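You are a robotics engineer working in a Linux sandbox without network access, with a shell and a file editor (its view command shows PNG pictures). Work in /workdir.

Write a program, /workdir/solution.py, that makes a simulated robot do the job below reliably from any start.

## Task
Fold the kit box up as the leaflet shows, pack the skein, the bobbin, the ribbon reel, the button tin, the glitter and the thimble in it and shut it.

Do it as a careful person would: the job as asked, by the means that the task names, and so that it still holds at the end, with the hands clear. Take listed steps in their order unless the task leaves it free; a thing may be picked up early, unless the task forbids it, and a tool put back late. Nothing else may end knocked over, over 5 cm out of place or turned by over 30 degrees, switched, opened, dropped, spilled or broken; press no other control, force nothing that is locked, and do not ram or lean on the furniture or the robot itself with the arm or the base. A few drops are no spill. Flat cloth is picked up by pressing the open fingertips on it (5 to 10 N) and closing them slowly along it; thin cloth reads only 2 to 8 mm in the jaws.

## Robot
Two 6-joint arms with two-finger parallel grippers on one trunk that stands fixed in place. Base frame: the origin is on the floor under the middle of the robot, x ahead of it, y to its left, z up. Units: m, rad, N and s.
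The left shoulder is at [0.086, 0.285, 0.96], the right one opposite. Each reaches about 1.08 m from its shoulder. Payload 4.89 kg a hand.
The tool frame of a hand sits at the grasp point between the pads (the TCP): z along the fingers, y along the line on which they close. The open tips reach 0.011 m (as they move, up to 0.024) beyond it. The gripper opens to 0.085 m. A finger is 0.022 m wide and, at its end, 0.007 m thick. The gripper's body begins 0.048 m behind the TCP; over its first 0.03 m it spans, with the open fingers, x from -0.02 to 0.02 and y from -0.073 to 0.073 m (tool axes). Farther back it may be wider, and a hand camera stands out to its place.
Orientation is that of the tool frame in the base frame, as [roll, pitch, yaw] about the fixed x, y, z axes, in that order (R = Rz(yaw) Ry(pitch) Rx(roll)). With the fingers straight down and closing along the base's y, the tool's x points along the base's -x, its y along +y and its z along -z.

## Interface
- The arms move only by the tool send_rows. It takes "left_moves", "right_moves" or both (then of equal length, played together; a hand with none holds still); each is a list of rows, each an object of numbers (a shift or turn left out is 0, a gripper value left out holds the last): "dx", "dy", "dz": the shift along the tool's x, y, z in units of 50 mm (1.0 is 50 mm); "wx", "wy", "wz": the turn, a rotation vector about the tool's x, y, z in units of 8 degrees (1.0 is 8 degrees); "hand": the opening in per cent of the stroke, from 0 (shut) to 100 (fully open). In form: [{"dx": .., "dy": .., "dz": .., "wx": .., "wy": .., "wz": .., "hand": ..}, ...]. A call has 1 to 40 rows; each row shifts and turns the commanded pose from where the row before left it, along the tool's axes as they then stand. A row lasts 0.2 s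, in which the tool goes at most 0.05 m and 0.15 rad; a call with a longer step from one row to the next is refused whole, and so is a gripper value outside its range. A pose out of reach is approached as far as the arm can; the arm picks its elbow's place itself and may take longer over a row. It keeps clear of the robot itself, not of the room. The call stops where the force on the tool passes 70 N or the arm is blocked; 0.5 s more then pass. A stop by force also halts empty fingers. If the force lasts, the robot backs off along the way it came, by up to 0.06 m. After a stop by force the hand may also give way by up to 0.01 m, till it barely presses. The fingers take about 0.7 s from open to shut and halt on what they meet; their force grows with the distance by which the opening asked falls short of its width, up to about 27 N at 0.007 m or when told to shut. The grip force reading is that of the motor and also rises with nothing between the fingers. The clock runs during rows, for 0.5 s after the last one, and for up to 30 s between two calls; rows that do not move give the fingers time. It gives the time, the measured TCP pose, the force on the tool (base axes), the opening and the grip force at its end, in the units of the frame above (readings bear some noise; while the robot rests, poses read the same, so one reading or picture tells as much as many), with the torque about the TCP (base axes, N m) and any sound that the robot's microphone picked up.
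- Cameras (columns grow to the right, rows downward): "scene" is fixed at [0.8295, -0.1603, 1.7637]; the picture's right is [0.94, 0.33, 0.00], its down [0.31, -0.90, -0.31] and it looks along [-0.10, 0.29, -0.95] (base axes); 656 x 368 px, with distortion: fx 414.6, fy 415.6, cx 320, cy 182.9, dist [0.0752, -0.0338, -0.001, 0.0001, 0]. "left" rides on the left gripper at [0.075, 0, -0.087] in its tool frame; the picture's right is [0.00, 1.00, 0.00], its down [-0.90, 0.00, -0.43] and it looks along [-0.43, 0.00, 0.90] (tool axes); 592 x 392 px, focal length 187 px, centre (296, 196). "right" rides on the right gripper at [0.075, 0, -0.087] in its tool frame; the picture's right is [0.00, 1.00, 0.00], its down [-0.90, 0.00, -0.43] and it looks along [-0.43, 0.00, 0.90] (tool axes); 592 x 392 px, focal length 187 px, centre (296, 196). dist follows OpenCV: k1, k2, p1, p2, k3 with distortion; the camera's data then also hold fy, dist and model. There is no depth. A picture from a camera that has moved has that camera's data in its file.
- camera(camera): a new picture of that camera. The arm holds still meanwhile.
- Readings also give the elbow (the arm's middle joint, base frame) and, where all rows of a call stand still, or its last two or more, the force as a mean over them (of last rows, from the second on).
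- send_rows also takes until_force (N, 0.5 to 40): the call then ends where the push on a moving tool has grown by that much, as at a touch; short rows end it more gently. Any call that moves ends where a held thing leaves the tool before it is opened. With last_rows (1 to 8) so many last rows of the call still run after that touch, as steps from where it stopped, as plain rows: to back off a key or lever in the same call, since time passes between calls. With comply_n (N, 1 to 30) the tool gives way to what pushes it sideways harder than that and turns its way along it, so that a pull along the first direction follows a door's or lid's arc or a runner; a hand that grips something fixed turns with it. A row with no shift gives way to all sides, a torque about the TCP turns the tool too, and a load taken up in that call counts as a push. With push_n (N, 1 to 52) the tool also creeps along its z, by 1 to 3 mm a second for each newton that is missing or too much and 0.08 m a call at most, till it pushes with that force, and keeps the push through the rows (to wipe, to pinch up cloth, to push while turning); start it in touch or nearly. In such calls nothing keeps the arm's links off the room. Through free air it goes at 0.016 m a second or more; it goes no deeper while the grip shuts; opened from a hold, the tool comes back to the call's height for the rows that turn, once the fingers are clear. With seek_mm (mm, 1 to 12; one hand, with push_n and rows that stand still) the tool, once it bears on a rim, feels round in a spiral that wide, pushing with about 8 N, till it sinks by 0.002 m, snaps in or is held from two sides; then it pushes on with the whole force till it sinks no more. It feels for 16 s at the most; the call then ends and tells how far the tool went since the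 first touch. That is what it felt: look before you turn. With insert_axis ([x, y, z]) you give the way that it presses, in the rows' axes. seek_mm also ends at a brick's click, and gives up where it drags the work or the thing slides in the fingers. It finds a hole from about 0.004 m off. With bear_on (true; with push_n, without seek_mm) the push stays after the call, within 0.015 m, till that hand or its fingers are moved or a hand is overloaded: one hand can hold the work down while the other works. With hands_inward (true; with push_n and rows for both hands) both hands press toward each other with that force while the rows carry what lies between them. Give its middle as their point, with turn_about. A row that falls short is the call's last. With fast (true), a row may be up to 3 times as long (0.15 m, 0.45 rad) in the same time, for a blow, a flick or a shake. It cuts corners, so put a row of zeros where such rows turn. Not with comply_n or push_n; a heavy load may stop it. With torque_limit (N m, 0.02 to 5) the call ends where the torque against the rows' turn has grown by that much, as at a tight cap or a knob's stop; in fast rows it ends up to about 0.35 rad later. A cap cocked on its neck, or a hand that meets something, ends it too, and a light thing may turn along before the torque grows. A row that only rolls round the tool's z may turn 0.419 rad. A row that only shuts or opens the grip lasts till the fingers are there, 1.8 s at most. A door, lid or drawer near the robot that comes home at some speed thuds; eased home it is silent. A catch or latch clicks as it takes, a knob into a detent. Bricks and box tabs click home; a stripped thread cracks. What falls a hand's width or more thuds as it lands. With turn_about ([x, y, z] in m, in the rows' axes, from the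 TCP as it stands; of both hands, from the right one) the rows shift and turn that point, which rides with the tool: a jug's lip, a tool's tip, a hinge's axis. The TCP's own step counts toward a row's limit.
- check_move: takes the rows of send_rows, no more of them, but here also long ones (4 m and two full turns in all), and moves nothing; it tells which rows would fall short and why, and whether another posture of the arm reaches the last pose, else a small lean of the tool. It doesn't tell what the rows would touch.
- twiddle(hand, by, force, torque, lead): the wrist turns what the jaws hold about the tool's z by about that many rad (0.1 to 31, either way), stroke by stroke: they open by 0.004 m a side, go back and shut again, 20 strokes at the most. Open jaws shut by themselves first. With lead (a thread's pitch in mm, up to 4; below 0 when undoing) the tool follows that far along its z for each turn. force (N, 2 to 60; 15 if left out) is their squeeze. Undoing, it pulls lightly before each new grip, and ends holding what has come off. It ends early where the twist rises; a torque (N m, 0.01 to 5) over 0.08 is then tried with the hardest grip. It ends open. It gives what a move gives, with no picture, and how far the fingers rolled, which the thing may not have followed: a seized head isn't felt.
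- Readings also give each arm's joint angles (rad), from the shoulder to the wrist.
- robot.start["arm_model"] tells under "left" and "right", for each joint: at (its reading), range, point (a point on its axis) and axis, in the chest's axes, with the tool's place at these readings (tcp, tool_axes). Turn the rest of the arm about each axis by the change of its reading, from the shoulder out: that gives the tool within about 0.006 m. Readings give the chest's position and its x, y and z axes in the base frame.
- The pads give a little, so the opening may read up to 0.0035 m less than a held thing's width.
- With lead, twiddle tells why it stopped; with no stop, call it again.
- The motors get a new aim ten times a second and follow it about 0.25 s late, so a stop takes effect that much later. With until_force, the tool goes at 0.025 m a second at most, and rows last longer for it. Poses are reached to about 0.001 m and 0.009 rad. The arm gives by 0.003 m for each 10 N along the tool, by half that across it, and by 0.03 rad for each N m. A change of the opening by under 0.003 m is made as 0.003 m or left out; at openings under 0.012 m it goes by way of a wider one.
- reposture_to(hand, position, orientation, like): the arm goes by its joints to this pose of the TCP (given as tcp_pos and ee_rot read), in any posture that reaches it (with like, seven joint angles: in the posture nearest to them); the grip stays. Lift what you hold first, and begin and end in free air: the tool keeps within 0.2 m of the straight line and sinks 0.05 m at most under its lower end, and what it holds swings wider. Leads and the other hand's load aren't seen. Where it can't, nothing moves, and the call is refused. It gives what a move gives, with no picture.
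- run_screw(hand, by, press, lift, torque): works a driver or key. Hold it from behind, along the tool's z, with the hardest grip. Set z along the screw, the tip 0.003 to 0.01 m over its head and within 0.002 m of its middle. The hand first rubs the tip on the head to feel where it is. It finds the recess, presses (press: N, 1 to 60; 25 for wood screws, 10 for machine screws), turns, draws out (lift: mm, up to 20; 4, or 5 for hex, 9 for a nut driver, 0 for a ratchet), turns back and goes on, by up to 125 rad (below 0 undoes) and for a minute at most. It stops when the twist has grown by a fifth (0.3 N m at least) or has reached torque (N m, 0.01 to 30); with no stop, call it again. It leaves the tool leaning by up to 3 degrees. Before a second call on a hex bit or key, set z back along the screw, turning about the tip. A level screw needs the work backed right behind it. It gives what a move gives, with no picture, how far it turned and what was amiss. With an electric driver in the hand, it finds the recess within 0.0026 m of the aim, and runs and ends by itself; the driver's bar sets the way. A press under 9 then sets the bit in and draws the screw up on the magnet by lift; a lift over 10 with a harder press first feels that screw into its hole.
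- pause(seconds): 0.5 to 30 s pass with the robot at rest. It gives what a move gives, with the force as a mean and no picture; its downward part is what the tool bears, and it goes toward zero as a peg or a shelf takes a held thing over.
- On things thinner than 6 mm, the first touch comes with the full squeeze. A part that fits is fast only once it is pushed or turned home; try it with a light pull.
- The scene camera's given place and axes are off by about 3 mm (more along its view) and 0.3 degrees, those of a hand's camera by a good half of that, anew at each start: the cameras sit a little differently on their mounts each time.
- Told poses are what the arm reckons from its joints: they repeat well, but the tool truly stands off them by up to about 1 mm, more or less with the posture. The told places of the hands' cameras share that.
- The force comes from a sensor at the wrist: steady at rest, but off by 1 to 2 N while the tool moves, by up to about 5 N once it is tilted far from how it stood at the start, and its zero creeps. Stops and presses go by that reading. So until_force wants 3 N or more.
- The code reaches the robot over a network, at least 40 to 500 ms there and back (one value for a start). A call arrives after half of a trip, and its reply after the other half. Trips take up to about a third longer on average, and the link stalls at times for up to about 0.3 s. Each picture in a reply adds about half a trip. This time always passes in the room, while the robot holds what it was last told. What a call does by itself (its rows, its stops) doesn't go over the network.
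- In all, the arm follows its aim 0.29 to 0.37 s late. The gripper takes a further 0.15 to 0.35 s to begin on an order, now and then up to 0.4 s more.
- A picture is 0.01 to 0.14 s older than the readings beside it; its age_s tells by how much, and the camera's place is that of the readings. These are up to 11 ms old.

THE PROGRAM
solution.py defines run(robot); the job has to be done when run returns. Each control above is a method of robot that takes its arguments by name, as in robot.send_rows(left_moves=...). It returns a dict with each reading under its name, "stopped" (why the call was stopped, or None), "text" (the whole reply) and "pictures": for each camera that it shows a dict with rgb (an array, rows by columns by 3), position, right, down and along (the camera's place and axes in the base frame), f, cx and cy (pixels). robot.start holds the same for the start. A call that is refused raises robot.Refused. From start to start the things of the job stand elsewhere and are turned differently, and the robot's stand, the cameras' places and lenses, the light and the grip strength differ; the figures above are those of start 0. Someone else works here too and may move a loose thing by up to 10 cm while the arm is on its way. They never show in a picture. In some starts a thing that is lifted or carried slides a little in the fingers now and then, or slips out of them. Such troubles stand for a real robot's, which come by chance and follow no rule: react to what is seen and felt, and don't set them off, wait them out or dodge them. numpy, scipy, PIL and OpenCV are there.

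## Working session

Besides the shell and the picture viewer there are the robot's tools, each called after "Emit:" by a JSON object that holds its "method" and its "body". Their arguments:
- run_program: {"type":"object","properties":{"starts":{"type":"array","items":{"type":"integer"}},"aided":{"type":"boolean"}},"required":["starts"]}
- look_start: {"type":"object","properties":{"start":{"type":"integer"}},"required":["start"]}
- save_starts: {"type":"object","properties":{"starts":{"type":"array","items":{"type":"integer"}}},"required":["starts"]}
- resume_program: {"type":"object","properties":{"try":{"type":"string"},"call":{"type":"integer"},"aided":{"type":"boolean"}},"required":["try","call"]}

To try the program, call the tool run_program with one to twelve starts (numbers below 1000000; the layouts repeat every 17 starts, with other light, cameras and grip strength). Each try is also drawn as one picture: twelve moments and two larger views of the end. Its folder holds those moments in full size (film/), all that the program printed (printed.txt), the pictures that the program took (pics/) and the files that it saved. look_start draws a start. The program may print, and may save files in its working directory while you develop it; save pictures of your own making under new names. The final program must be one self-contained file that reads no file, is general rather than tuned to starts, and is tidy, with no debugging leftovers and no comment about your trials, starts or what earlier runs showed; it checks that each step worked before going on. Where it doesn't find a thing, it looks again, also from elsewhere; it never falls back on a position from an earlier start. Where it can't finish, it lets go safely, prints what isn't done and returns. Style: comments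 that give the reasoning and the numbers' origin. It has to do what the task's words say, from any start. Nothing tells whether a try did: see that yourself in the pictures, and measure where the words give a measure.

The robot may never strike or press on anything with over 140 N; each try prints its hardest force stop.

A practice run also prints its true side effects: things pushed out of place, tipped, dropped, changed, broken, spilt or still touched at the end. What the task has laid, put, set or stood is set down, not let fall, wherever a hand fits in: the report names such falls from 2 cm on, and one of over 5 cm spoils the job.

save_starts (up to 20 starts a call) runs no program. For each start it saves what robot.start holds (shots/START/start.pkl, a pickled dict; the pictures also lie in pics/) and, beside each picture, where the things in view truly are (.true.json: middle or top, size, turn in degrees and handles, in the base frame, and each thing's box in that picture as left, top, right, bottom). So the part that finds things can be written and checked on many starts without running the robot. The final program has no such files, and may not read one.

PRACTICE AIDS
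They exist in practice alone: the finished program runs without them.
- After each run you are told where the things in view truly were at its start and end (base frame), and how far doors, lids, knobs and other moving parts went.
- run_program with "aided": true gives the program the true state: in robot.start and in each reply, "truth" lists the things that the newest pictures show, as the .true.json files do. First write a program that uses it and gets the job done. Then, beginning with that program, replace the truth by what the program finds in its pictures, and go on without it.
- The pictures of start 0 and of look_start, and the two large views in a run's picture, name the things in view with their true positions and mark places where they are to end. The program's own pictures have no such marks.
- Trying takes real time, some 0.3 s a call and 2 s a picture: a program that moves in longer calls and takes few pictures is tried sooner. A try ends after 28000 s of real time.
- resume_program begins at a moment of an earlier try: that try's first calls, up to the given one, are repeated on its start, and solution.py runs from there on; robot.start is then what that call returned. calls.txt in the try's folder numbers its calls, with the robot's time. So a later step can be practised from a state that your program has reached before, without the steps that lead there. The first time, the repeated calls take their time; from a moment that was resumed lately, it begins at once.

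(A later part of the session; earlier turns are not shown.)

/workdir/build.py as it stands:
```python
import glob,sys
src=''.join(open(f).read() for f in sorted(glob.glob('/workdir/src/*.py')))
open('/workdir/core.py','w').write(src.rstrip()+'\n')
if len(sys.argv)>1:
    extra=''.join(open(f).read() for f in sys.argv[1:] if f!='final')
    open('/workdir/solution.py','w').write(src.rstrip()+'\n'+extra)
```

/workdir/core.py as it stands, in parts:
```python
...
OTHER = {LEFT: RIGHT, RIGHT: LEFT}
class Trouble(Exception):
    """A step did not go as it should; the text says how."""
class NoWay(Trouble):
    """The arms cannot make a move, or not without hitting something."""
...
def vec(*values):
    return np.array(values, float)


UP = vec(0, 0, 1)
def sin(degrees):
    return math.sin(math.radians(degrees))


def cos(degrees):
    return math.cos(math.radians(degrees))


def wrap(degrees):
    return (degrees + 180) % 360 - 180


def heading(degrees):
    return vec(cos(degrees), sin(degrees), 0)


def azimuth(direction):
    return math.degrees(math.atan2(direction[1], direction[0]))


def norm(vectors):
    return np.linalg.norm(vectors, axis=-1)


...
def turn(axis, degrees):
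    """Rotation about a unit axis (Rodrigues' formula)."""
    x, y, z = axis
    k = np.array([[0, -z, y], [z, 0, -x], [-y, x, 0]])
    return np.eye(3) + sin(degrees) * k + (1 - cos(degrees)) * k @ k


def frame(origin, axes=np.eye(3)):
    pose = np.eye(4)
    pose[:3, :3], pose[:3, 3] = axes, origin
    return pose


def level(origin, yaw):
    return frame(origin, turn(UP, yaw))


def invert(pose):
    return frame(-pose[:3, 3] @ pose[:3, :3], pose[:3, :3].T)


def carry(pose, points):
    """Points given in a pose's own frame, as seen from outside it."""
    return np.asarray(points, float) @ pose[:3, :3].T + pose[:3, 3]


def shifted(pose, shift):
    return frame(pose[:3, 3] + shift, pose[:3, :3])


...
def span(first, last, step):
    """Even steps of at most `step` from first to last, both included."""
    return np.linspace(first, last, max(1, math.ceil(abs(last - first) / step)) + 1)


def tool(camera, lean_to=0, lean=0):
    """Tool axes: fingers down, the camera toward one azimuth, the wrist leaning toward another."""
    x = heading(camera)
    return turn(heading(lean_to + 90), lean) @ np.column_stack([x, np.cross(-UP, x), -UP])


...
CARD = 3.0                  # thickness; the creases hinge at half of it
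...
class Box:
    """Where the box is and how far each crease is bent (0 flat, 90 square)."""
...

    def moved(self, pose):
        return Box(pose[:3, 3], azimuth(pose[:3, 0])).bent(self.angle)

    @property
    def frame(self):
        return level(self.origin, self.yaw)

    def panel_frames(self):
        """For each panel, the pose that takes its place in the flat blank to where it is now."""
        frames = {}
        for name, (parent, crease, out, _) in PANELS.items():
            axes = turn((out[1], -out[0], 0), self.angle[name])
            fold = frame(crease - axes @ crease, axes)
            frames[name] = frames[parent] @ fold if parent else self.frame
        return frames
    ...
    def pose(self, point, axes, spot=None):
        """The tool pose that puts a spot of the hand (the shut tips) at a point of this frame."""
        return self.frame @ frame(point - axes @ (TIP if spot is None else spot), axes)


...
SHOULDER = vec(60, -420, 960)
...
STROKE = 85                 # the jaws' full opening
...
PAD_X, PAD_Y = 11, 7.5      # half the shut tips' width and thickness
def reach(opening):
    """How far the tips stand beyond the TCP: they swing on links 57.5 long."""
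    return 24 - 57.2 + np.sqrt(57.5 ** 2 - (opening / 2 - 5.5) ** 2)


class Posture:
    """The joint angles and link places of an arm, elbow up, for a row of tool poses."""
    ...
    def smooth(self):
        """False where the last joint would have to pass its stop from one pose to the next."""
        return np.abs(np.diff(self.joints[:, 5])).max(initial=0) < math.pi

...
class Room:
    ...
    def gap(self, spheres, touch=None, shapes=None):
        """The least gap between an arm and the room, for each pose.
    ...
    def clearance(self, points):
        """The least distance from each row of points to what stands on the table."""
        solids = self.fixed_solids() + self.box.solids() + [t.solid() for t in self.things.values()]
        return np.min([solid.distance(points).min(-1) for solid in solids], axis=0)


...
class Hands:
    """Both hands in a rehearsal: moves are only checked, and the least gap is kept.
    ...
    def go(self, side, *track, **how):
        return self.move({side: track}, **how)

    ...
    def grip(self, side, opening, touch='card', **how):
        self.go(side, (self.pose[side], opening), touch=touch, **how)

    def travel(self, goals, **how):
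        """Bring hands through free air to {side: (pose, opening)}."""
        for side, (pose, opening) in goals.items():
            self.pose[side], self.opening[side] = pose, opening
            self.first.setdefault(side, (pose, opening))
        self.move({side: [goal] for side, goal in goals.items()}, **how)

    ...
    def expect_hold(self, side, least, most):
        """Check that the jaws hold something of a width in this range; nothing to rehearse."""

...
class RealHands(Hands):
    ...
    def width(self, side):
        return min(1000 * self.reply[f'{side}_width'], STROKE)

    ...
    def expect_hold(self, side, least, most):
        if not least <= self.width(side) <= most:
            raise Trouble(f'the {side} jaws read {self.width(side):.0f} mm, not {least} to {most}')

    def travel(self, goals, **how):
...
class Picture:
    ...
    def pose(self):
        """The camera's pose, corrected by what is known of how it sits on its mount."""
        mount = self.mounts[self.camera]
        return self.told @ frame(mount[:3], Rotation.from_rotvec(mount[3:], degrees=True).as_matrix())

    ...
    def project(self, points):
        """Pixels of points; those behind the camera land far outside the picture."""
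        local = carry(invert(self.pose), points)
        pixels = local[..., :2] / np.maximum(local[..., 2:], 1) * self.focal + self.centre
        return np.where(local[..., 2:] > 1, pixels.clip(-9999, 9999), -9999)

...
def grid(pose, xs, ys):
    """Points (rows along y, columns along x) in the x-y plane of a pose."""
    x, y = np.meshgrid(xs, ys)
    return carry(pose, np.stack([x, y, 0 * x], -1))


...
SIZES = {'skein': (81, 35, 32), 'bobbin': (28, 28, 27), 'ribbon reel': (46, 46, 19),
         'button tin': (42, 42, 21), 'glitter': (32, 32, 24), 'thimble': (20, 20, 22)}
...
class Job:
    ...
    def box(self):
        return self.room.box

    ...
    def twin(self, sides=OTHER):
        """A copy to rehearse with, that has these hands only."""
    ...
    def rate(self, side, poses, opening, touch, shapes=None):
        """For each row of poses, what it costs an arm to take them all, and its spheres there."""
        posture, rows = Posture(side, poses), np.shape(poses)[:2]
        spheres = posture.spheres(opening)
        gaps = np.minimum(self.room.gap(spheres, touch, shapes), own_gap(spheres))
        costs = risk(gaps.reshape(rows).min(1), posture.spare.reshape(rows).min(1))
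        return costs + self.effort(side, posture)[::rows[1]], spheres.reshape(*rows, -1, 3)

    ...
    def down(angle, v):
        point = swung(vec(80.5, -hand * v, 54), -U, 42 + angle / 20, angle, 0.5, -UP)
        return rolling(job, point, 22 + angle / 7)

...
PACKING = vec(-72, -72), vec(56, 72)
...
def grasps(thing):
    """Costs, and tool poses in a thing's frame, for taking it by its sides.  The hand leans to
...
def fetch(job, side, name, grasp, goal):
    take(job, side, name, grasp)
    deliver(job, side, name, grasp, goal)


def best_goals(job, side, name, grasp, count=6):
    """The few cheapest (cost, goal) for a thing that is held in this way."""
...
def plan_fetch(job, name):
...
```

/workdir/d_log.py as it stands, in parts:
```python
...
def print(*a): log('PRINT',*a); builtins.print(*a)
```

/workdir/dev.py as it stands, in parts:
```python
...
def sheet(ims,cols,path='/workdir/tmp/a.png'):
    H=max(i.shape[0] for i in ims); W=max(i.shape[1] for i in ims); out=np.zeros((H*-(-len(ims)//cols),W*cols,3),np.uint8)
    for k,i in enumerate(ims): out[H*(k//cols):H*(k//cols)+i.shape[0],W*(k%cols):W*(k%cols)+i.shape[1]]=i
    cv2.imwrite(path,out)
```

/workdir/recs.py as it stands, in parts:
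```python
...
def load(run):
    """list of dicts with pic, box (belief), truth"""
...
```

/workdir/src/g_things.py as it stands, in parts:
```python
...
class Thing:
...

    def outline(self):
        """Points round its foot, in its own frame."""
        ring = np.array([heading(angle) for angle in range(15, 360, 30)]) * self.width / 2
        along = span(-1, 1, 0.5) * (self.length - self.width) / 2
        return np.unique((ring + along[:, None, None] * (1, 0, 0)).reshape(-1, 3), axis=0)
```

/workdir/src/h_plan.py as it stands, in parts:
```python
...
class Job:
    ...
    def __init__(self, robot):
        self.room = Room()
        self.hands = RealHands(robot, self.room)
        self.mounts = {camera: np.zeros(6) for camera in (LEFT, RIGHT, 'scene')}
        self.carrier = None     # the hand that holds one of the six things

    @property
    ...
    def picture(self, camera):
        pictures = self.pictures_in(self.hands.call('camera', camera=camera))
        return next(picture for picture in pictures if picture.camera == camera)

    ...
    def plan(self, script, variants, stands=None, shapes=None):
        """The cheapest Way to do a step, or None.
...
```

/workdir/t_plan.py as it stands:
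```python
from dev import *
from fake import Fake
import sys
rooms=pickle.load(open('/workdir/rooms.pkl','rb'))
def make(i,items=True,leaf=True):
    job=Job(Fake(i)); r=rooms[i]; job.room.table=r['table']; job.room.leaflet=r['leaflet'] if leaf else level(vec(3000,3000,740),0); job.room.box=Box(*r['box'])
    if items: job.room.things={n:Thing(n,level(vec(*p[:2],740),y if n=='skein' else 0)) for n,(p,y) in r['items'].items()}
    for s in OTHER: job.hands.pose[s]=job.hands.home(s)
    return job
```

```bash
cd /workdir && export OMP_NUM_THREADS=1 OPENBLAS_NUM_THREADS=1 && cat > t_pack2.py <<'E'
from t_plan import *
import time,traceback
for i,target in [(0,'skein'),(1,'thimble'),(7,'glitter'),(8,'skein'),(9,'thimble'),(10,'thimble'),(11,'button tin'),(13,'button tin'),(14,'button tin'),(15,'button tin')]:
    job=make(i); o,y,a=pickle.load(open(f'tmp/open{i}.pkl','rb')); job.room.box=Box(o,y); job.box.angle=a
    job.hands=Hands(job.room,job.hands.pose,job.hands.opening)
    for n in SIZES:
        if n==target: break
        w=plan_fetch(job,n)
        if w is None: del job.room.things[n]; continue
        fetch(job,*w.arguments); job.hands.least=np.inf
    th=job.room.things[target]
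    print(i,target,th.frame[:2,3].round(),'yaw',round(azimuth(th.frame[:3,0])),'dist',[round(norm(th.frame[:2,3]-SHOULDER[:2]*vec(1,s))) for s in(-1,1)],'near',[(n[:4],round(norm(t.frame[:2,3]-th.frame[:2,3]))) for n,t in job.room.things.items() if n!=target and norm(t.frame[:2,3]-th.frame[:2,3])<110])
    costs,poses=grasps(th)
    for side in OTHER:
        rows=th.frame@np.stack([poses@frame(-75*UP),poses],axis=1)
        P=Posture(side,rows); sp=P.spare.reshape(-1,2).min(1)
        tot=costs+job.rate(side,rows,th.width+26,'things')[0]
        print('   ',side,'reach ok',(sp>=1).sum(),'of',len(sp),'free',np.isfinite(tot).sum())
        for k in tot.argsort()[:3]:
            if tot[k]<np.inf:
                gs=best_goals(job,side,target,poses[k]); why=[]
                for c,g in gs[:2]:
                    tr=job.twin([side])
                    try: fetch(tr,side,target,poses[k],g); why.append('ok')
                    except NoWay as e: why.append((traceback.extract_tb(e.__traceback__)[-1].name,[f.name+str(f.lineno) for f in traceback.extract_tb(e.__traceback__)[2:4]],str(e)[:12]))
                print('       %.1f'%tot[k],'lean %.0f'%math.degrees(math.acos(-poses[k][2,2])),len(gs),why)
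E
python t_pack2.py
```

```text
0 skein [1079.  239.] yaw -86 dist [1035, 1214] near []
    left reach ok 0 of 80 free 0
    right reach ok 0 of 80 free 0
1 thimble [828. 340.] yaw 0 dist [772, 1080] near []
    left reach ok 159 of 192 free 148
       0.2 lean 0 4 [('move', ['deliver1896', 'put1888'], 'something is'), ('move', ['deliver1896', 'put1888'], 'something is')]
       0.2 lean 0 4 [('move', ['deliver1896', 'put1888'], 'something is'), ('move', ['deliver1896', 'put1888'], 'something is')]
       0.3 lean 0 4 [('move', ['deliver1896', 'put1888'], 'something is'), ('move', ['deliver1896', 'put1888'], 'something is')]
    right reach ok 0 of 192 free 0
7 glitter [ 737. -417.] yaw 0 dist [1077, 677] near []
    left reach ok 0 of 192 free 0
    right reach ok 179 of 192 free 178
       0.4 lean 0 0 []
       0.4 lean 0 0 []
       0.4 lean 0 0 []
8 skein [1084.  242.] yaw 80 dist [1039, 1219] near []
    left reach ok 0 of 80 free 0
    right reach ok 0 of 80 free 0
9 thimble [1046.  108.] yaw 0 dist [1034, 1118] near []
    left reach ok 7 of 192 free 7
       2.7 lean 44 0 []
       2.8 lean 37 0 []
       2.9 lean 37 0 []
    right reach ok 0 of 192 free 0
10 thimble [1037. -368.] yaw 0 dist [1255, 978] near []
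    left reach ok 0 of 192 free 0
    right reach ok 31 of 192 free 31
       1.5 lean 22 0 []
       1.8 lean 25 0 []
       1.8 lean 25 0 []
11 button tin [799. 210.] yaw 0 dist [768, 971] near []
    left reach ok 154 of 192 free 153
       0.2 lean 0 0 []
       0.2 lean 0 0 []
       0.2 lean 0 0 []
    right reach ok 41 of 192 free 41
       2.0 lean 25 0 []
       2.0 lean 25 0 []
       2.1 lean 25 0 []
13 button tin [ 827. -423.] yaw 0 dist [1140, 767] near [('glit', 108)]
    left reach ok 0 of 192 free 0
    right reach ok 159 of 192 free 156
       0.4 lean 0 0 []
       0.4 lean 0 0 []
       0.4 lean 0 0 []
14 button tin [955. 419.] yaw 0 dist [895, 1227] near []
    left reach ok 100 of 192 free 66
       0.3 lean 0 0 []
       0.3 lean 0 0 []
       0.4 lean 0 0 []
    right reach ok 0 of 192 free 0
15 button tin [1010.  157.] yaw 0 dist [986, 1111] near [('thim', 61)]
    left reach ok 29 of 192 free 29
       1.6 lean 22 0 []
       1.6 lean 25 0 []
       1.6 lean 25 0 []
    right reach ok 0 of 192 free 0
```

```bash
cd /workdir && export OMP_NUM_THREADS=1 OPENBLAS_NUM_THREADS=1 && cat > t_lay.py <<'E'
from t_plan import *
from scipy.optimize import minimize
names=list(SIZES)
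R=np.array([SIZES[n][1]/2 for n in names]); L=(81-35)/2
def seg_pts(p,yaw): return p+np.linspace(-L,L,7)[:,None]*np.array([np.cos(yaw),np.sin(yaw)])
def gaps(x,yaw):
    P=x[:12].reshape(6,2); phi=np.r_[yaw+np.pi/2,x[12:]]
    C=[seg_pts(P[0],yaw)]+[p[None] for p in P[1:]]; g=[]; hard=[]
    for i in range(6):
        hard+=[*(C[i].min(0)-R[i]-PACKING[0]),*(PACKING[1]-C[i].max(0)-R[i])]
        for j in range(i): g.append(norm(C[i][:,None]-C[j]).min()-R[i]-R[j])
        for d in ((-.2,0,.2) if i else (0,)):
            y=np.array([np.cos(phi[i]+d),np.sin(phi[i]+d)]); xx=np.array([-y[1],y[0]])
            F=np.array([P[i]+s*(R[i]+4.5+3)*y+t*5.5*xx for s in(1,-1) for t in(1,-1)])
            for j in range(i): g.append(norm(F[:,None]-C[j]).min()-6.5-R[j])
            W=np.array([P[i]+s*(R[i]+4.5+14)*y+t*4*xx for s in(1,-1) for t in(1,-1)])
            g+=[W[:,0].min()+78-13,78-13-W[:,0].max(),88-13-np.abs(W[:,1]).max()]
    return np.array(g),np.array(hard)
rng=np.random.default_rng(0); res=[]
for k in range(60):
    yaw=[0,np.pi/2][k%2]
    x=np.r_[rng.uniform((-55,-55),(40,55),(6,2)).ravel(),rng.uniform(0,np.pi,5),0]
    r=minimize(lambda x:-x[-1],x,jac=lambda x:-np.eye(18)[-1],constraints=dict(type='ineq',fun=lambda x:(lambda g,h:np.r_[g-x[-1],h-2])(*gaps(x[:-1],yaw))),method='SLSQP',options=dict(maxiter=80))
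    g,h=gaps(r.x[:-1],yaw)
    if h.min()>1.5: res.append((g.min(),yaw,r.x))
for g,yaw,x in sorted(res,key=lambda r:-r[0])[:8]: print('%.1f'%g,round(np.degrees(yaw)),x[:12].reshape(6,2).round().astype(int).tolist(),(np.degrees(x[12:17])%180).round())
E
timeout 550 python t_lay.py
```

```text
4.6 90 [[24, -5], [-12, -22], [-47, 1], [-21, 49], [-26, -54], [30, 55]] [ 95.  88.   7. 170. 168.]
4.6 0 [[13, 19], [28, 56], [19, -47], [-49, 1], [-22, -32], [-30, 48]] [177.  11.  90.  56.  28.]
4.4 0 [[14, 9], [-22, 43], [-47, -29], [19, -48], [26, 52], [-51, 42]] [32. 92. 18. 13. 90.]
4.0 0 [[14, 6], [-30, 35], [-47, -18], [21, 49], [23, -44], [-20, -55]] [ 47.  93. 167. 169.  14.]
3.7 0 [[14, 35], [40, -39], [-46, 0], [18, -7], [-27, -54], [-6, -33]] [ 68.  93.   6.  12. 136.]
3.5 90 [[-14, 3], [-51, 3], [30, -1], [22, -49], [27, 48], [-30, -54]] [ 90.  78.  17. 155. 171.]
3.1 0 [[14, -19], [-10, -54], [-20, 23], [-49, -32], [28, 43], [-17, 60]] [170. 180.  90. 142. 175.]
2.1 0 [[-30, -37], [1, 37], [31, -17], [-23, 10], [37, 38], [-34, 57]] [ 41. 116. 168.  65.  14.]
```

```bash
cd /workdir && export OMP_NUM_THREADS=1 OPENBLAS_NUM_THREADS=1 && sed -i 's/^names=list(SIZES)/names=list(SIZES); PACKING=vec(-76,-78),vec(68,78)/; s/W\[:,0\].min()+78-13,78-13-W\[:,0\].max(),88-13-np.abs(W\[:,1\]).max()/W[:,0].min()+81-12,78.5-12-W[:,0].max(),90-12-np.abs(W[:,1]).max()/; s/range(60)/range(160)/; s/(R\[i\]+4.5+14)/(R[i]+3+12)/; s/(R\[i\]+4.5+3)/(R[i]+3+3)/' t_lay.py && timeout 570 python t_lay.py
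```

```text
10.8 90 [[-2, 32], [46, 37], [-6, -53], [45, -31], [-48, -8], [-47, 42]] [ 90. 176.  90.  90.  89.]
10.2 0 [[25, 35], [15, -8], [-47, 26], [1, -55], [-47, -37], [47, -42]] [179.  90. 179.  90.  90.]
10.0 0 [[24, 13], [27, 58], [18, -53], [-48, 16], [-28, -37], [-20, 59]] [  0. 180.  90.  59.   0.]
9.3 0 [[23, -7], [-33, -34], [19, 44], [21, -55], [-49, 15], [-34, 60]] [131. 168. 177.  90. 180.]
8.8 0 [[-31, 17], [-31, 59], [43, 16], [20, -32], [-50, -38], [15, 60]] [  0.  85. 177.  90.   0.]
8.3 0 [[16, 4], [-1, -60], [20, 53], [-50, 34], [-43, -38], [44, -45]] [ 1.  3. 90. 74. 75.]
7.9 0 [[25, 21], [-32, -60], [-50, 32], [-22, -19], [27, -51], [-1, 61]] [180.  90. 174. 161.   0.]
7.8 90 [[-27, 35], [-52, -34], [-5, -33], [45, 34], [47, -39], [21, 1]] [ 90.  58.  90.  91. 144.]
```

```bash
cd /workdir && ls runs | tail -12; ls runs/033_start7/pics | head -40; cat recs.py; cat shots/0/pics/*scene*.true.json | python -c "
import json,sys
d=json.load(sys.stdin); d=d.get('things',d) if isinstance(d,dict) else d
for t in d:
    if not t['name'].startswith('kit box '): print(t)"
```

```text
034_start0
035_start0
036_start0
036_start11
036_start5
037_start11
038_start11
039_start11
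040_start11
041_start11
042_start11
043_start11
000_left.json
000_left.png
000_right.json
000_right.png
000_scene.json
000_scene.png
004_left.json
004_left.png
007_left.json
007_left.png
011_right.json
011_right.png
014_right.json
014_right.png
016_right.json
016_right.png
021_right.json
021_right.png
026_right.json
026_right.png
029_right.json
029_right.png
031_right.json
031_right.png
034_right.json
034_right.png
036_right.json
036_right.png
from dev import *
import re
def load(run):
    """list of dicts with pic, box (belief), truth"""
    run=glob.glob(f'/workdir/runs/{run}*')[0]; rec=pickle.load(open(run+'/rec.pkl','rb'))
    files=sorted(f[:-4] for f in glob.glob(run+'/pics/*.png') if '/000_' not in f)
    js=[json.load(open(f+'.json')) if __import__('os').path.exists(f+'.json') else None for f in files]
    out=[]; k=0
    for r in rec:
        cam,s=list(r['pictures'].items())[0]
        while k<len(files) and not (files[k].endswith(cam) and (cam=='scene' or np.allclose(js[k]['position'],s['position'],atol=2e-4))): k+=1
        if k>=len(files): break
        s=dict(s,rgb=cv2.imread(files[k]+'.png')[:,:,::-1].copy()); k+=1
        b=None
        if r['box']: b=Box(*r['box'][:2]); b.angle=dict(r['box'][2])
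        tt=r.get('truth') or []; tt=tt.get('things',tt) if isinstance(tt,dict) else tt
        out.append(dict(n=r['n'],pic=Picture(s,cam,arms_of(r),copy.deepcopy(r['mounts'])),box=b,truth={t['name']:t for t in tt},file=files[k-1],r=r))
    return out
TNAME={'right side':'left side','left side':'right side','right front ear':'left front ear','left front ear':'right front ear','right back ear':'left back ear','left back ear':'right back ear','right wing':'left lid wing','left wing':'right lid wing','flap':'lid flap'}
def true_box(e):
    b=e['box'].bent({}); t=e['truth']['kit box']; b.origin[:2]=1000*vec(*t['centre'][:2]); b.yaw=t['yaw']-90
    for n in PANELS:
        t=e['truth'].get('kit box '+TNAME.get(n,n))
        if t and 'now' in t: b.angle[n]=t['now']
    return b
{'name': 'kit box', 'centre': [0.626, 0.231, 0.741], 'size': [0.183, 0.173, 0.003], 'yaw': 103.0, 'tilt': 0, 'foot_top_z': [0.74, 0.743], 'box': [260, 113, 334, 184]}
{'name': 'skein', 'centre': [1.079, 0.239, 0.756], 'size': [0.081, 0.035, 0.032], 'yaw': -86.0, 'tilt': 0, 'foot_top_z': [0.74, 0.772], 'box': [459, 181, 476, 213]}
{'name': 'bobbin', 'centre': [0.88, 0.362, 0.753], 'size': [0.028, 0.028, 0.027], 'yaw': 143.0, 'tilt': 0, 'foot_top_z': [0.74, 0.767], 'box': [398, 124, 411, 138]}
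{'name': 'ribbon reel', 'centre': [1.035, 0.065, 0.749], 'size': [0.046, 0.046, 0.019], 'yaw': 67.0, 'tilt': 0, 'foot_top_z': [0.74, 0.759], 'box': [422, 247, 443, 268]}
{'name': 'button tin', 'centre': [0.951, 0.15, 0.75], 'size': [0.042, 0.042, 0.021], 'yaw': -91.0, 'tilt': 0, 'foot_top_z': [0.74, 0.761], 'box': [399, 205, 417, 223]}
{'name': 'glitter', 'centre': [0.825, 0.07, 0.752], 'size': [0.032, 0.032, 0.024], 'yaw': -24.0, 'tilt': 0, 'foot_top_z': [0.74, 0.764], 'box': [343, 219, 357, 234]}
{'name': 'thimble', 'centre': [1.004, 0.141, 0.751], 'size': [0.02, 0.02, 0.022], 'yaw': 42.0, 'tilt': 0, 'foot_top_z': [0.74, 0.762], 'box': [423, 220, 432, 228]}
{'name': 'leaflet', 'centre': [0.735, 0.502, 0.873], 'size': [0.42, 0.193, 0.265], 'yaw': 2.0, 'tilt': 0, 'foot_top_z': [0.74, 1.005], 'box': [286, -9, 480, 125]}
```

```bash
cd /workdir && export OMP_NUM_THREADS=1 OPENBLAS_NUM_THREADS=1 && python - <<'E'
from recs import *
ims=[]
for run in ['033_start7','033_start9','036_start0','036_start5']:
    try: R=load(run)
    except Exception as e: print(run,e); continue
    for n in SIZES:
        best=None
        for e in R:
            if n in e['truth'] and e['pic'].camera!='scene':
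                c=1000*vec(*e['truth'][n]['centre']); p=e['pic']; px=p.project(c[None])[0]; d=norm(c-p.pose[:3,3])
                if 30<px[0]<560 and 30<px[1]<360 and p.clear[int(px[1]),int(px[0])]>0.5 and (best is None or d<best[0]): best=d,p,px
        if best:
            d,p,px=best; im=cv2.getRectSubPix(np.clip(p.rgb,0,255).astype(np.uint8)[:,:,::-1].copy(),(80,60),tuple(px)); im=cv2.resize(im,None,fx=3,fy=3,interpolation=cv2.INTER_CUBIC)
            cv2.putText(im,'%d'%d,(3,15),0,.5,(0,0,0)); ims.append(im)
        else: ims.append(np.zeros((180,240,3),np.uint8))
sheet(ims,6)
E
```

```text
(no output)
```

View /workdir/tmp/a.png

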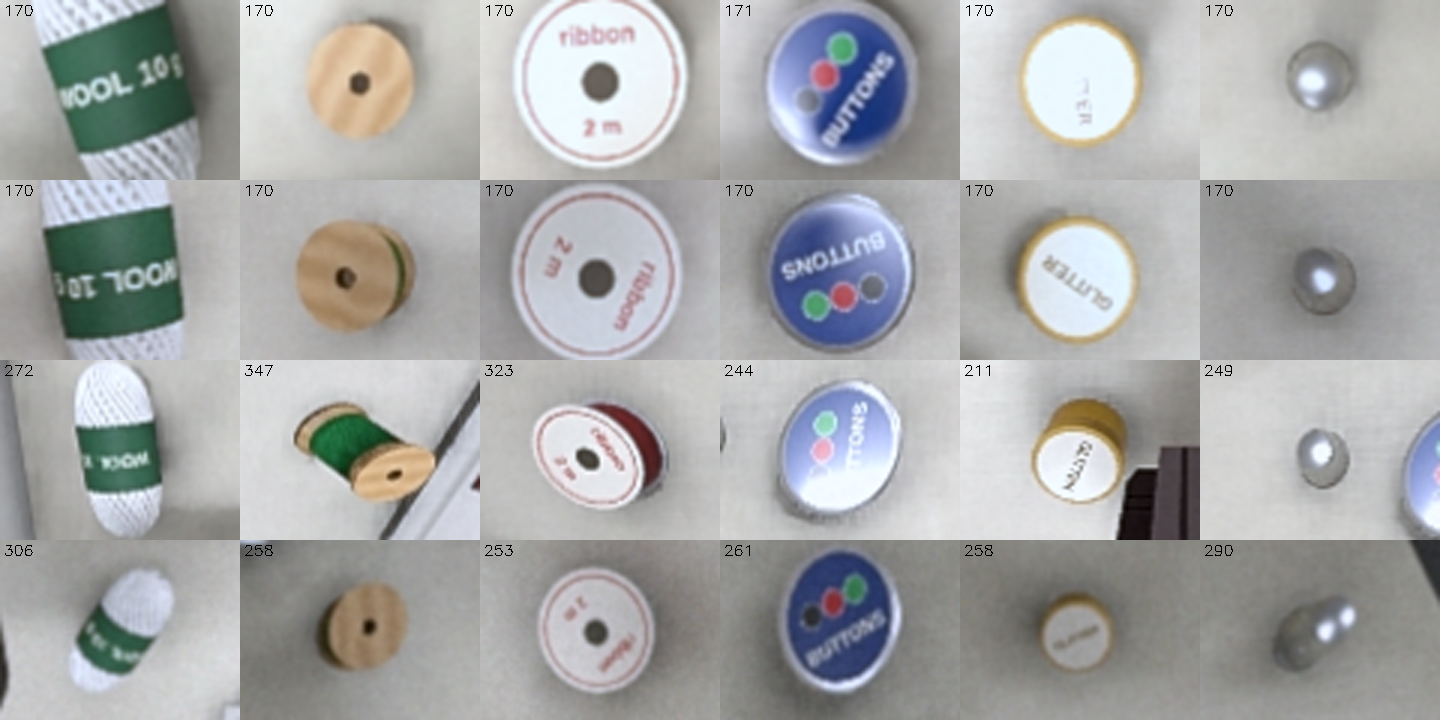

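```bash
cd /workdir && export OMP_NUM_THREADS=1 OPENBLAS_NUM_THREADS=1 && cat > src/l_pack.py <<'E'
# ---------------------------------------------------------------------------------------------
# Packing
# ---------------------------------------------------------------------------------------------

# The corners (u, v) of the part of the floor that ears, wings and flap keep clear of as the lid
# comes down.
PACKING = vec(-76, -78), vec(68, 78)
# A place (u, v) for each thing, the skein lying along v.  Packed in order, things and fingers
# then keep 10 from each other and from the walls.
SLOTS = {'skein': (-2, 32), 'bobbin': (46, 37), 'ribbon reel': (-6, -53), 'button tin': (45, -31),
         'glitter': (-48, -8), 'thimble': (-47, 42)}


def spare_room(thing, poses):
    """How far inside the packing area a thing lies, at each of these poses in the box's frame."""
    outline = thing.outline(poses)[..., :2]
    return np.minimum(outline - PACKING[0], PACKING[1] - outline).min((1, 2))


def opening_for(thing, slope):
    """13 to spare a side; less where the jaws slope (a sine), or the lower one would be in the
    table before they are round the thing."""
    return thing.width + 26 - 22 * abs(slope)


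def grasps(thing):
    """Costs, and tool poses in a thing's frame, for taking it by its sides.  The hand leans to
    reach far, best away from its camera; a round thing lets the jaws stay level then."""
    is_round = thing.length == thing.width
    costs, poses = [], []
    for camera, lean, roll in itertools.product(
            range(0, 360, 15 if is_round else 180), (-25, -12, 0, 12, 22, 30, 37, 44),
            (0,) if is_round else (0, -10, 10, -20, 20, -27, 27, -33, 33, -38, 38)):
        axes = turn(heading(camera), roll) @ tool(camera, camera + 180, lean)
        # The pads' lowest corner stays 2 over the table, also while the jaws are still open.
        wide = opening_for(thing, axes[2, 1])
        low = 2 + PAD_X * abs(axes[2, 0]) + (wide / 2 + 5) * abs(axes[2, 1])
        middle = UP * thing.height * (0.7 if is_round else 0.5)
        beyond = min((middle[2] - low) / -axes[2, 2], 15)
        if beyond > -5:
            poses.append(frame(middle + (beyond - reach(thing.width)) * axes[:, 2], axes))
            costs.append(abs(lean) / 20 + (roll / 14) ** 2)
    return np.array(costs), np.array(poses)


def places_in_box(job, thing):
    """Costs, and poses in the box's frame, of the free places nearest to a thing's slot."""
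    offsets = np.arange(-10, 11) * np.abs(np.arange(-10, 11)) ** 0.5 * 3.5
    slot = vec(*SLOTS[thing.name], CARD)
    spots = grid(frame(slot), offsets, offsets).reshape(-1, 3)
    poses = np.array([level(spot, 90) for spot in spots[norm(spots - slot).argsort()]])
    free = job.room.clearance(thing.outline(job.box.frame @ poses) + 5 * UP) > 5
    poses = poses[free & (spare_room(thing, poses) >= 0)][:50]
    yaws = range(0, 360, 15 if thing.length == thing.width else 180)
    poses = np.concatenate([poses @ level(0 * UP, yaw) for yaw in yaws])
    return norm(poses[:, :3, 3] - slot) / 8, poses


def places_on_table(job, thing):
    """The same for free places on the table near the box, where both arms reach well."""
    box, offsets = job.box, span(-360, 360, 30)
    spots = grid(box.frame, offsets, offsets).reshape(-1, 3)
    costs = norm(spots - box.origin) / 100 + norm(spots - thing.frame[:3, 3]) / 200
    free = ((job.room.clearance(spots[:, None] + 30 * UP) > 85) & (norm(spots - box.origin) > 150)
            & (carry(invert(job.room.table), spots)[:, :2].min(1) > 60)
            & (norm(spots - thing.frame[:3, 3]) > 60) & (spots[:, 0] < 870))
    order = np.flatnonzero(free)[costs[free].argsort()][:30]
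    swings = (0, -30, 30, -60, 60)
    poses = [invert(box.frame) @ level(spots[i], azimuth(thing.frame[:3, 0]) + swing)
             for i in order for swing in swings]
    return (costs[order, None] + np.abs(swings) / 100).ravel(), np.reshape(poses, (-1, 4, 4))


def take(job, side, name, grasp):
    """Take a thing from where it stands."""
    hands, thing = job.hands, job.room.things[name]
    pose, wide = thing.frame @ grasp, opening_for(thing, grasp[2, 1])
    hands.travel({side: (shifted(pose, -75 * pose[:3, 2]), wide)})
    hands.go(side, shifted(pose, -42 * pose[:3, 2]), touch='things')
    job.carrier, job.load = side, job.room.things.pop(name)
    # Feeling its way, as the thing may have been moved since the last picture.
    if hands.go(side, pose, step=5, touch='things', until_force=6):
        raise Trouble('a finger met something on the way down')
    hands.grip(side, 0, 'things')
    hands.expect_hold(side, 0.6 * min(thing.width, thing.height), wide - 4)


def bring(job, side, grasp, goal):
    """Carry the held thing, level, to over its `goal` in the box's frame.  It goes only as high as
    it has to, so that it would not fall far."""
    hands, thing = job.hands, job.load
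    start, end = hands.pose[side] @ invert(grasp), job.box.frame @ goal
    yaw, swing = azimuth(start[:3, 0]), wrap(azimuth(end[:3, 0]) - azimuth(start[:3, 0]))
    # Of the two ways to turn, the one that does not take the last joint past its stop.
    for swing in (swing, swing - math.copysign(360, swing)):
        count = math.ceil(max(norm(end[:2, 3] - start[:2, 3]) / 15, abs(swing) / 7, 1))
        poses = np.array([level(start[:3, 3] + share * (end[:3, 3] - start[:3, 3]), yaw + share * swing)
                          for share in np.linspace(0, 1, count + 1)])
        if Posture(side, poses @ grasp).smooth():
            break
    heights, above = np.full(len(poses), np.inf), np.full(len(poses), True)
    for height in range(112, 10, -6):
        poses[:, 2, 3] = job.room.top + height
        spheres = Posture(side, poses @ grasp).spheres(thing.width)
        free = np.minimum(job.room.clearance(thing.outline(poses)), job.room.gap(spheres)) > 13
        above &= free | (heights == np.inf)
        heights[above & free] = height
    if heights.max() == np.inf:
        raise NoWay('something is in the way')
    # Rising and sinking by 10 a step at most, it is up in good time.
    steps = np.arange(len(poses))
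    poses[:, 2, 3] = job.room.top + (heights - 10 * (np.abs(steps - steps[:, None]) - 1).clip(0)).max(1)
    hands.go(side, *poses @ grasp, step=20, touch='things')
    hands.expect_hold(side, 0.6 * min(thing.width, thing.height), STROKE)


def put(job, side, grasp, goal):
    """Lower the held thing till it stands, which is early if it has slid in the fingers."""
    hands, thing = job.hands, job.load.moved(job.box.frame @ goal)
    pose = thing.frame @ grasp
    height = hands.pose[side][2, 3] - pose[2, 3]
    hands.go(side, shifted(pose, height * UP), touch='things')
    if height > 50:
        hands.go(side, shifted(pose, 45 * UP), step=15, touch='things')
    hands.go(side, shifted(pose, -1.5 * UP), step=5, touch='things', until_force=4)
    if hands.pose[side][2, 3] > pose[2, 3] + 20:
        hands.go(side, shifted(pose, height * UP), step=15)
        raise Trouble('it met something on the way down')
    hands.grip(side, (hands.width(side) if hands.live else thing.width) + 9, 'things')
    job.carrier = job.load = None
    hands.go(side, shifted(pose, -35 * pose[:3, 2]), shifted(pose, 50 * UP - 35 * pose[:3, 2]),
             step=15, touch='things')
    job.room.things[thing.name] = thing


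def deliver(job, side, grasp, goal):
    bring(job, side, grasp, goal)
    put(job, side, grasp, goal)


def fetch(job, side, name, grasp, goal):
    take(job, side, name, grasp)
    deliver(job, side, grasp, goal)


def best_goals(job, side, thing, grasp, places, count):
    """The few cheapest (cost, goal) among `places` for a thing that is held in this way."""
    costs, goals = places
    poses = job.box.frame @ goals @ grasp
    near = Posture(side, poses).spare > 1
    if not near.any():
        return []
    rows = np.stack([poses[near] @ frame(-back * UP) for back in (0, 18, 35)], axis=1)
    costs = costs[near] + job.rate(side, rows, thing.width + 9, 'things')[0]
    return [(costs[i], goals[near][i]) for i in costs.argsort()[:count] if costs[i] < np.inf]


def plan_fetch(job, name, find_places):
    """The cheapest Way to bring a thing to one of the places that find_places gives, or None."""
    without = job.twin()
    thing = without.room.things.pop(name)
    (costs, poses), places, options = grasps(thing), find_places(without, thing), []
    rows = thing.frame @ np.stack([poses @ frame(-75 * UP), poses], axis=1)
    for side in OTHER:
        totals = costs + without.rate(side, rows, np.repeat(opening_for(thing, poses[:, 2, 1]), 2),
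                                      'things')[0]
        options += [(totals[i], i, side) for i in totals.argsort()[:12] if totals[i] < np.inf]
    best, goals = None, {}
    for total, i, side in sorted(options) if len(places[0]) else ():
        if best and total + places[0].min() + 1 > best.cost:
            break
        variants = [(costs[i] + cost, (side, name, poses[i], goal))
                    for cost, goal in best_goals(without, side, thing, poses[i], places, 5)]
        way = job.plan(fetch, variants, job.parking)
        best = way if way and (not best or way.cost < best.cost) else best
    return best


def plan_deliver(job, grasp, find_places):
    """The same for the thing that is held."""
    side = job.carrier
    goals = best_goals(job, side, job.load, grasp, find_places(job, job.load), 30)
    return job.plan(deliver, [(cost, (side, grasp, goal)) for cost, goal in goals], job.parking)


E
sed -i 's/    best, goals = None, {}/    best = None/' src/l_pack.py
python - <<'E'
import re
p='src/g_things.py'; s=open(p).read()
i=s.index('    def outline(self):')
s=s[:i]+'''    def moved(self, pose):
        thing = copy.copy(self)
        thing.frame = pose
        return thing

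    def outline(self, poses):
        """Points round its foot, for each of these poses."""
        ring = np.array([heading(angle) for angle in range(15, 360, 30)]) * self.width / 2
        along = span(-1, 1, 0.5) * (self.length - self.width) / 2
        points = np.unique((ring + along[:, None, None] * (1, 0, 0)).reshape(-1, 3), axis=0)
        return points @ poses[:, :3, :3].transpose(0, 2, 1) + poses[:, None, :3, 3]


'''
open(p,'w').write(s)
p='src/h_plan.py'; s=open(p).read()
s=s.replace("        self.carrier = None     # the hand that holds one of the six things\n","        self.carrier = self.load = None     # the hand that holds one of the six things, and that\n")
open(p,'w').write(s)
E
python build.py; cat > t_pack.py <<'E'
from t_plan import *
import time
for i in map(int,sys.argv[1:]) if len(sys.argv)>1 else range(17):
    job=make(i); o,y,a=pickle.load(open(f'tmp/open{i}.pkl','rb')); job.room.box=Box(o,y); job.box.angle=a
    job.hands=Hands(job.room,job.hands.pose,job.hands.opening)
    out=[]; t0=time.time()
    for n in SIZES:
      for k in range(3):
        w=plan_fetch(job,n,places_in_box); direct=True
        if w is None or w.cost>5 and k==0:
            c=w and w.cost; w=plan_fetch(job,n,places_on_table); direct=False
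        if w is None:
            out.append(f'{n[:4]}:NONE@{job.room.things[n].frame[:2,3].round()}'); del job.room.things[n]; break
        side,_,g,goal=w.arguments
        lean=math.degrees(math.acos(-g[2,2]))
        out.append(f'{n[:2]}{"" if direct else "*%.0f*"%(c or 99)}:{side[0]} {w.cost:.1f} l{lean:.0f} g{w.trial.least:.0f}'+(f' d{norm(goal[:2,3]-SLOTS[n]):.0f}' if direct else ''))
        if w.stand: job.hands.pose[OTHER[side]]=w.stand.pose
        fetch(job,*w.arguments); job.hands.least=np.inf
        if direct: break
    print(i,' | '.join(out),'%.0fs'%(time.time()-t0),flush=True)
E
python t_pack.py
```

```text
0 sk*10*:l 9.7 l29 g26 | sk:l 0.3 l0 g51 d0 | bo:l 1.2 l12 g25 d0 | ri:l 3.4 l37 g27 d0 | bu:l 1.2 l12 g29 d0 | gl:l 0.3 l0 g37 d0 | th:l 2.5 l22 g21 d4 8s
1 sk:l 1.9 l10 g53 d0 | bo:l 2.5 l25 g22 d4 | ri:l 0.4 l0 g40 d0 | bu:l 1.0 l0 g24 d4 | gl:l 0.4 l0 g37 d0 | th:l 1.0 l0 g23 d4 3s
2 sk:l 1.3 l0 g51 d0 | bo:l 1.2 l12 g26 d0 | ri:l 1.8 l25 g29 d0 | bu:l 1.0 l0 g24 d4 | gl:l 0.4 l0 g37 d0 | th:l 0.9 l0 g23 d4 3s
3 sk:l 1.4 l0 g21 d0 | bo:l 2.7 l25 g22 d4 | ri:l 1.9 l25 g29 d0 | bu:l 1.1 l0 g24 d4 | gl:l 1.2 l12 g38 d0 | th:l 1.2 l0 g23 d4 4s
4 sk:l 3.9 l20 g25 d4 | bo*8*:l 5.7 l37 g47 | bo:l 0.6 l0 g20 d0 | ri:l 2.5 l37 g30 d0 | bu:l 1.0 l0 g24 d4 | gl:l 0.4 l0 g37 d0 | th:l 1.3 l12 g26 d0 8s
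5 sk:r 1.1 l0 g37 d0 | bo:r 1.2 l0 g20 d0 | ri:r 0.6 l0 g40 d0 | bu:r 1.3 l0 g24 d4 | gl:r 0.6 l0 g37 d0 | th:r 1.2 l0 g23 d4 4s
6 sk:l 1.4 l0 g51 d0 | bo:l 4.2 l25 g22 d4 | ri:l 1.2 l12 g25 d0 | bu:l 0.8 l0 g24 d4 | gl:l 1.0 l12 g38 d0 | th:l 1.0 l0 g23 d4 8s
7 sk:r 1.9 l10 g53 d0 | bo:r 1.2 l0 g20 d0 | ri:r 0.8 l0 g40 d0 | bu:r 1.0 l0 g24 d4 | gl:r 0.5 l0 g37 d0 | th:r 1.3 l0 g23 d4 4s
8 sk*14*:l 11.3 l33 g31 | sk:l 0.4 l0 g51 d0 | bo:l 1.0 l0 g20 d0 | ri:l 0.5 l0 g40 d0 | bu:l 1.7 l12 g29 d0 | gl:l 0.4 l0 g37 d0 | th:l 1.0 l0 g23 d4 7s
9 sk:l 1.3 l0 g38 d0 | bo:l 1.1 l0 g20 d0 | ri:l 0.5 l0 g40 d0 | bu:l 1.2 l12 g29 d0 | gl:l 1.2 l12 g38 d0 | th*6*:l 6.5 l37 g43 | th:l 1.1 l0 g23 d4 10s
10 sk:r 1.1 l0 g51 d0 | bo:r 1.0 l0 g20 d0 | ri:r 0.5 l0 g40 d0 | bu:r 1.2 l0 g24 d4 | gl:r 0.4 l0 g37 d0 | th:r 2.7 l22 g21 d4 6s
11 sk:l 1.2 l0 g51 d0 | bo:l 1.0 l0 g20 d0 | ri:l 0.5 l0 g40 d0 | bu:l 0.9 l0 g24 d4 | gl:l 1.1 l12 g25 d0 | th:l 1.0 l0 g23 d4 3s
12 sk:l 1.2 l0 g51 d0 | bo:l 4.3 l25 g22 d4 | ri:l 2.0 l25 g29 d0 | bu:l 0.9 l0 g24 d4 | gl:l 1.1 l12 g38 d0 | th:l 1.0 l0 g23 d4 8s
13 sk:r 2.5 l25 g46 d0 | bo:r 1.3 l0 g20 d0 | ri:r 0.6 l0 g40 d0 | bu:r 1.1 l0 g24 d4 | gl:r 0.6 l0 g51 d0 | th:r 1.3 l0 g23 d4 4s
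14 sk:l 2.2 l12 g51 d0 | bo:l 0.9 l0 g20 d0 | ri:l 0.4 l0 g40 d0 | bu:l 1.1 l0 g24 d4 | gl:l 1.0 l12 g38 d0 | th:l 1.0 l0 g23 d4 3s
15 sk:l 1.9 l10 g26 d0 | bo:l 0.9 l0 g20 d0 | ri:l 0.6 l0 g38 d0 | bu:l 2.1 l25 g22 d0 | gl:l 0.3 l0 g37 d0 | th:l 2.6 l22 g21 d4 6s
16 sk:l 2.3 l16 g46 d0 | bo:l 2.1 l12 g18 d0 | ri:l 3.4 l30 g37 d0 | bu:l 0.9 l0 g24 d4 | gl:l 4.7 l22 g16 d0 | th:l 1.0 l0 g23 d4 4s
```

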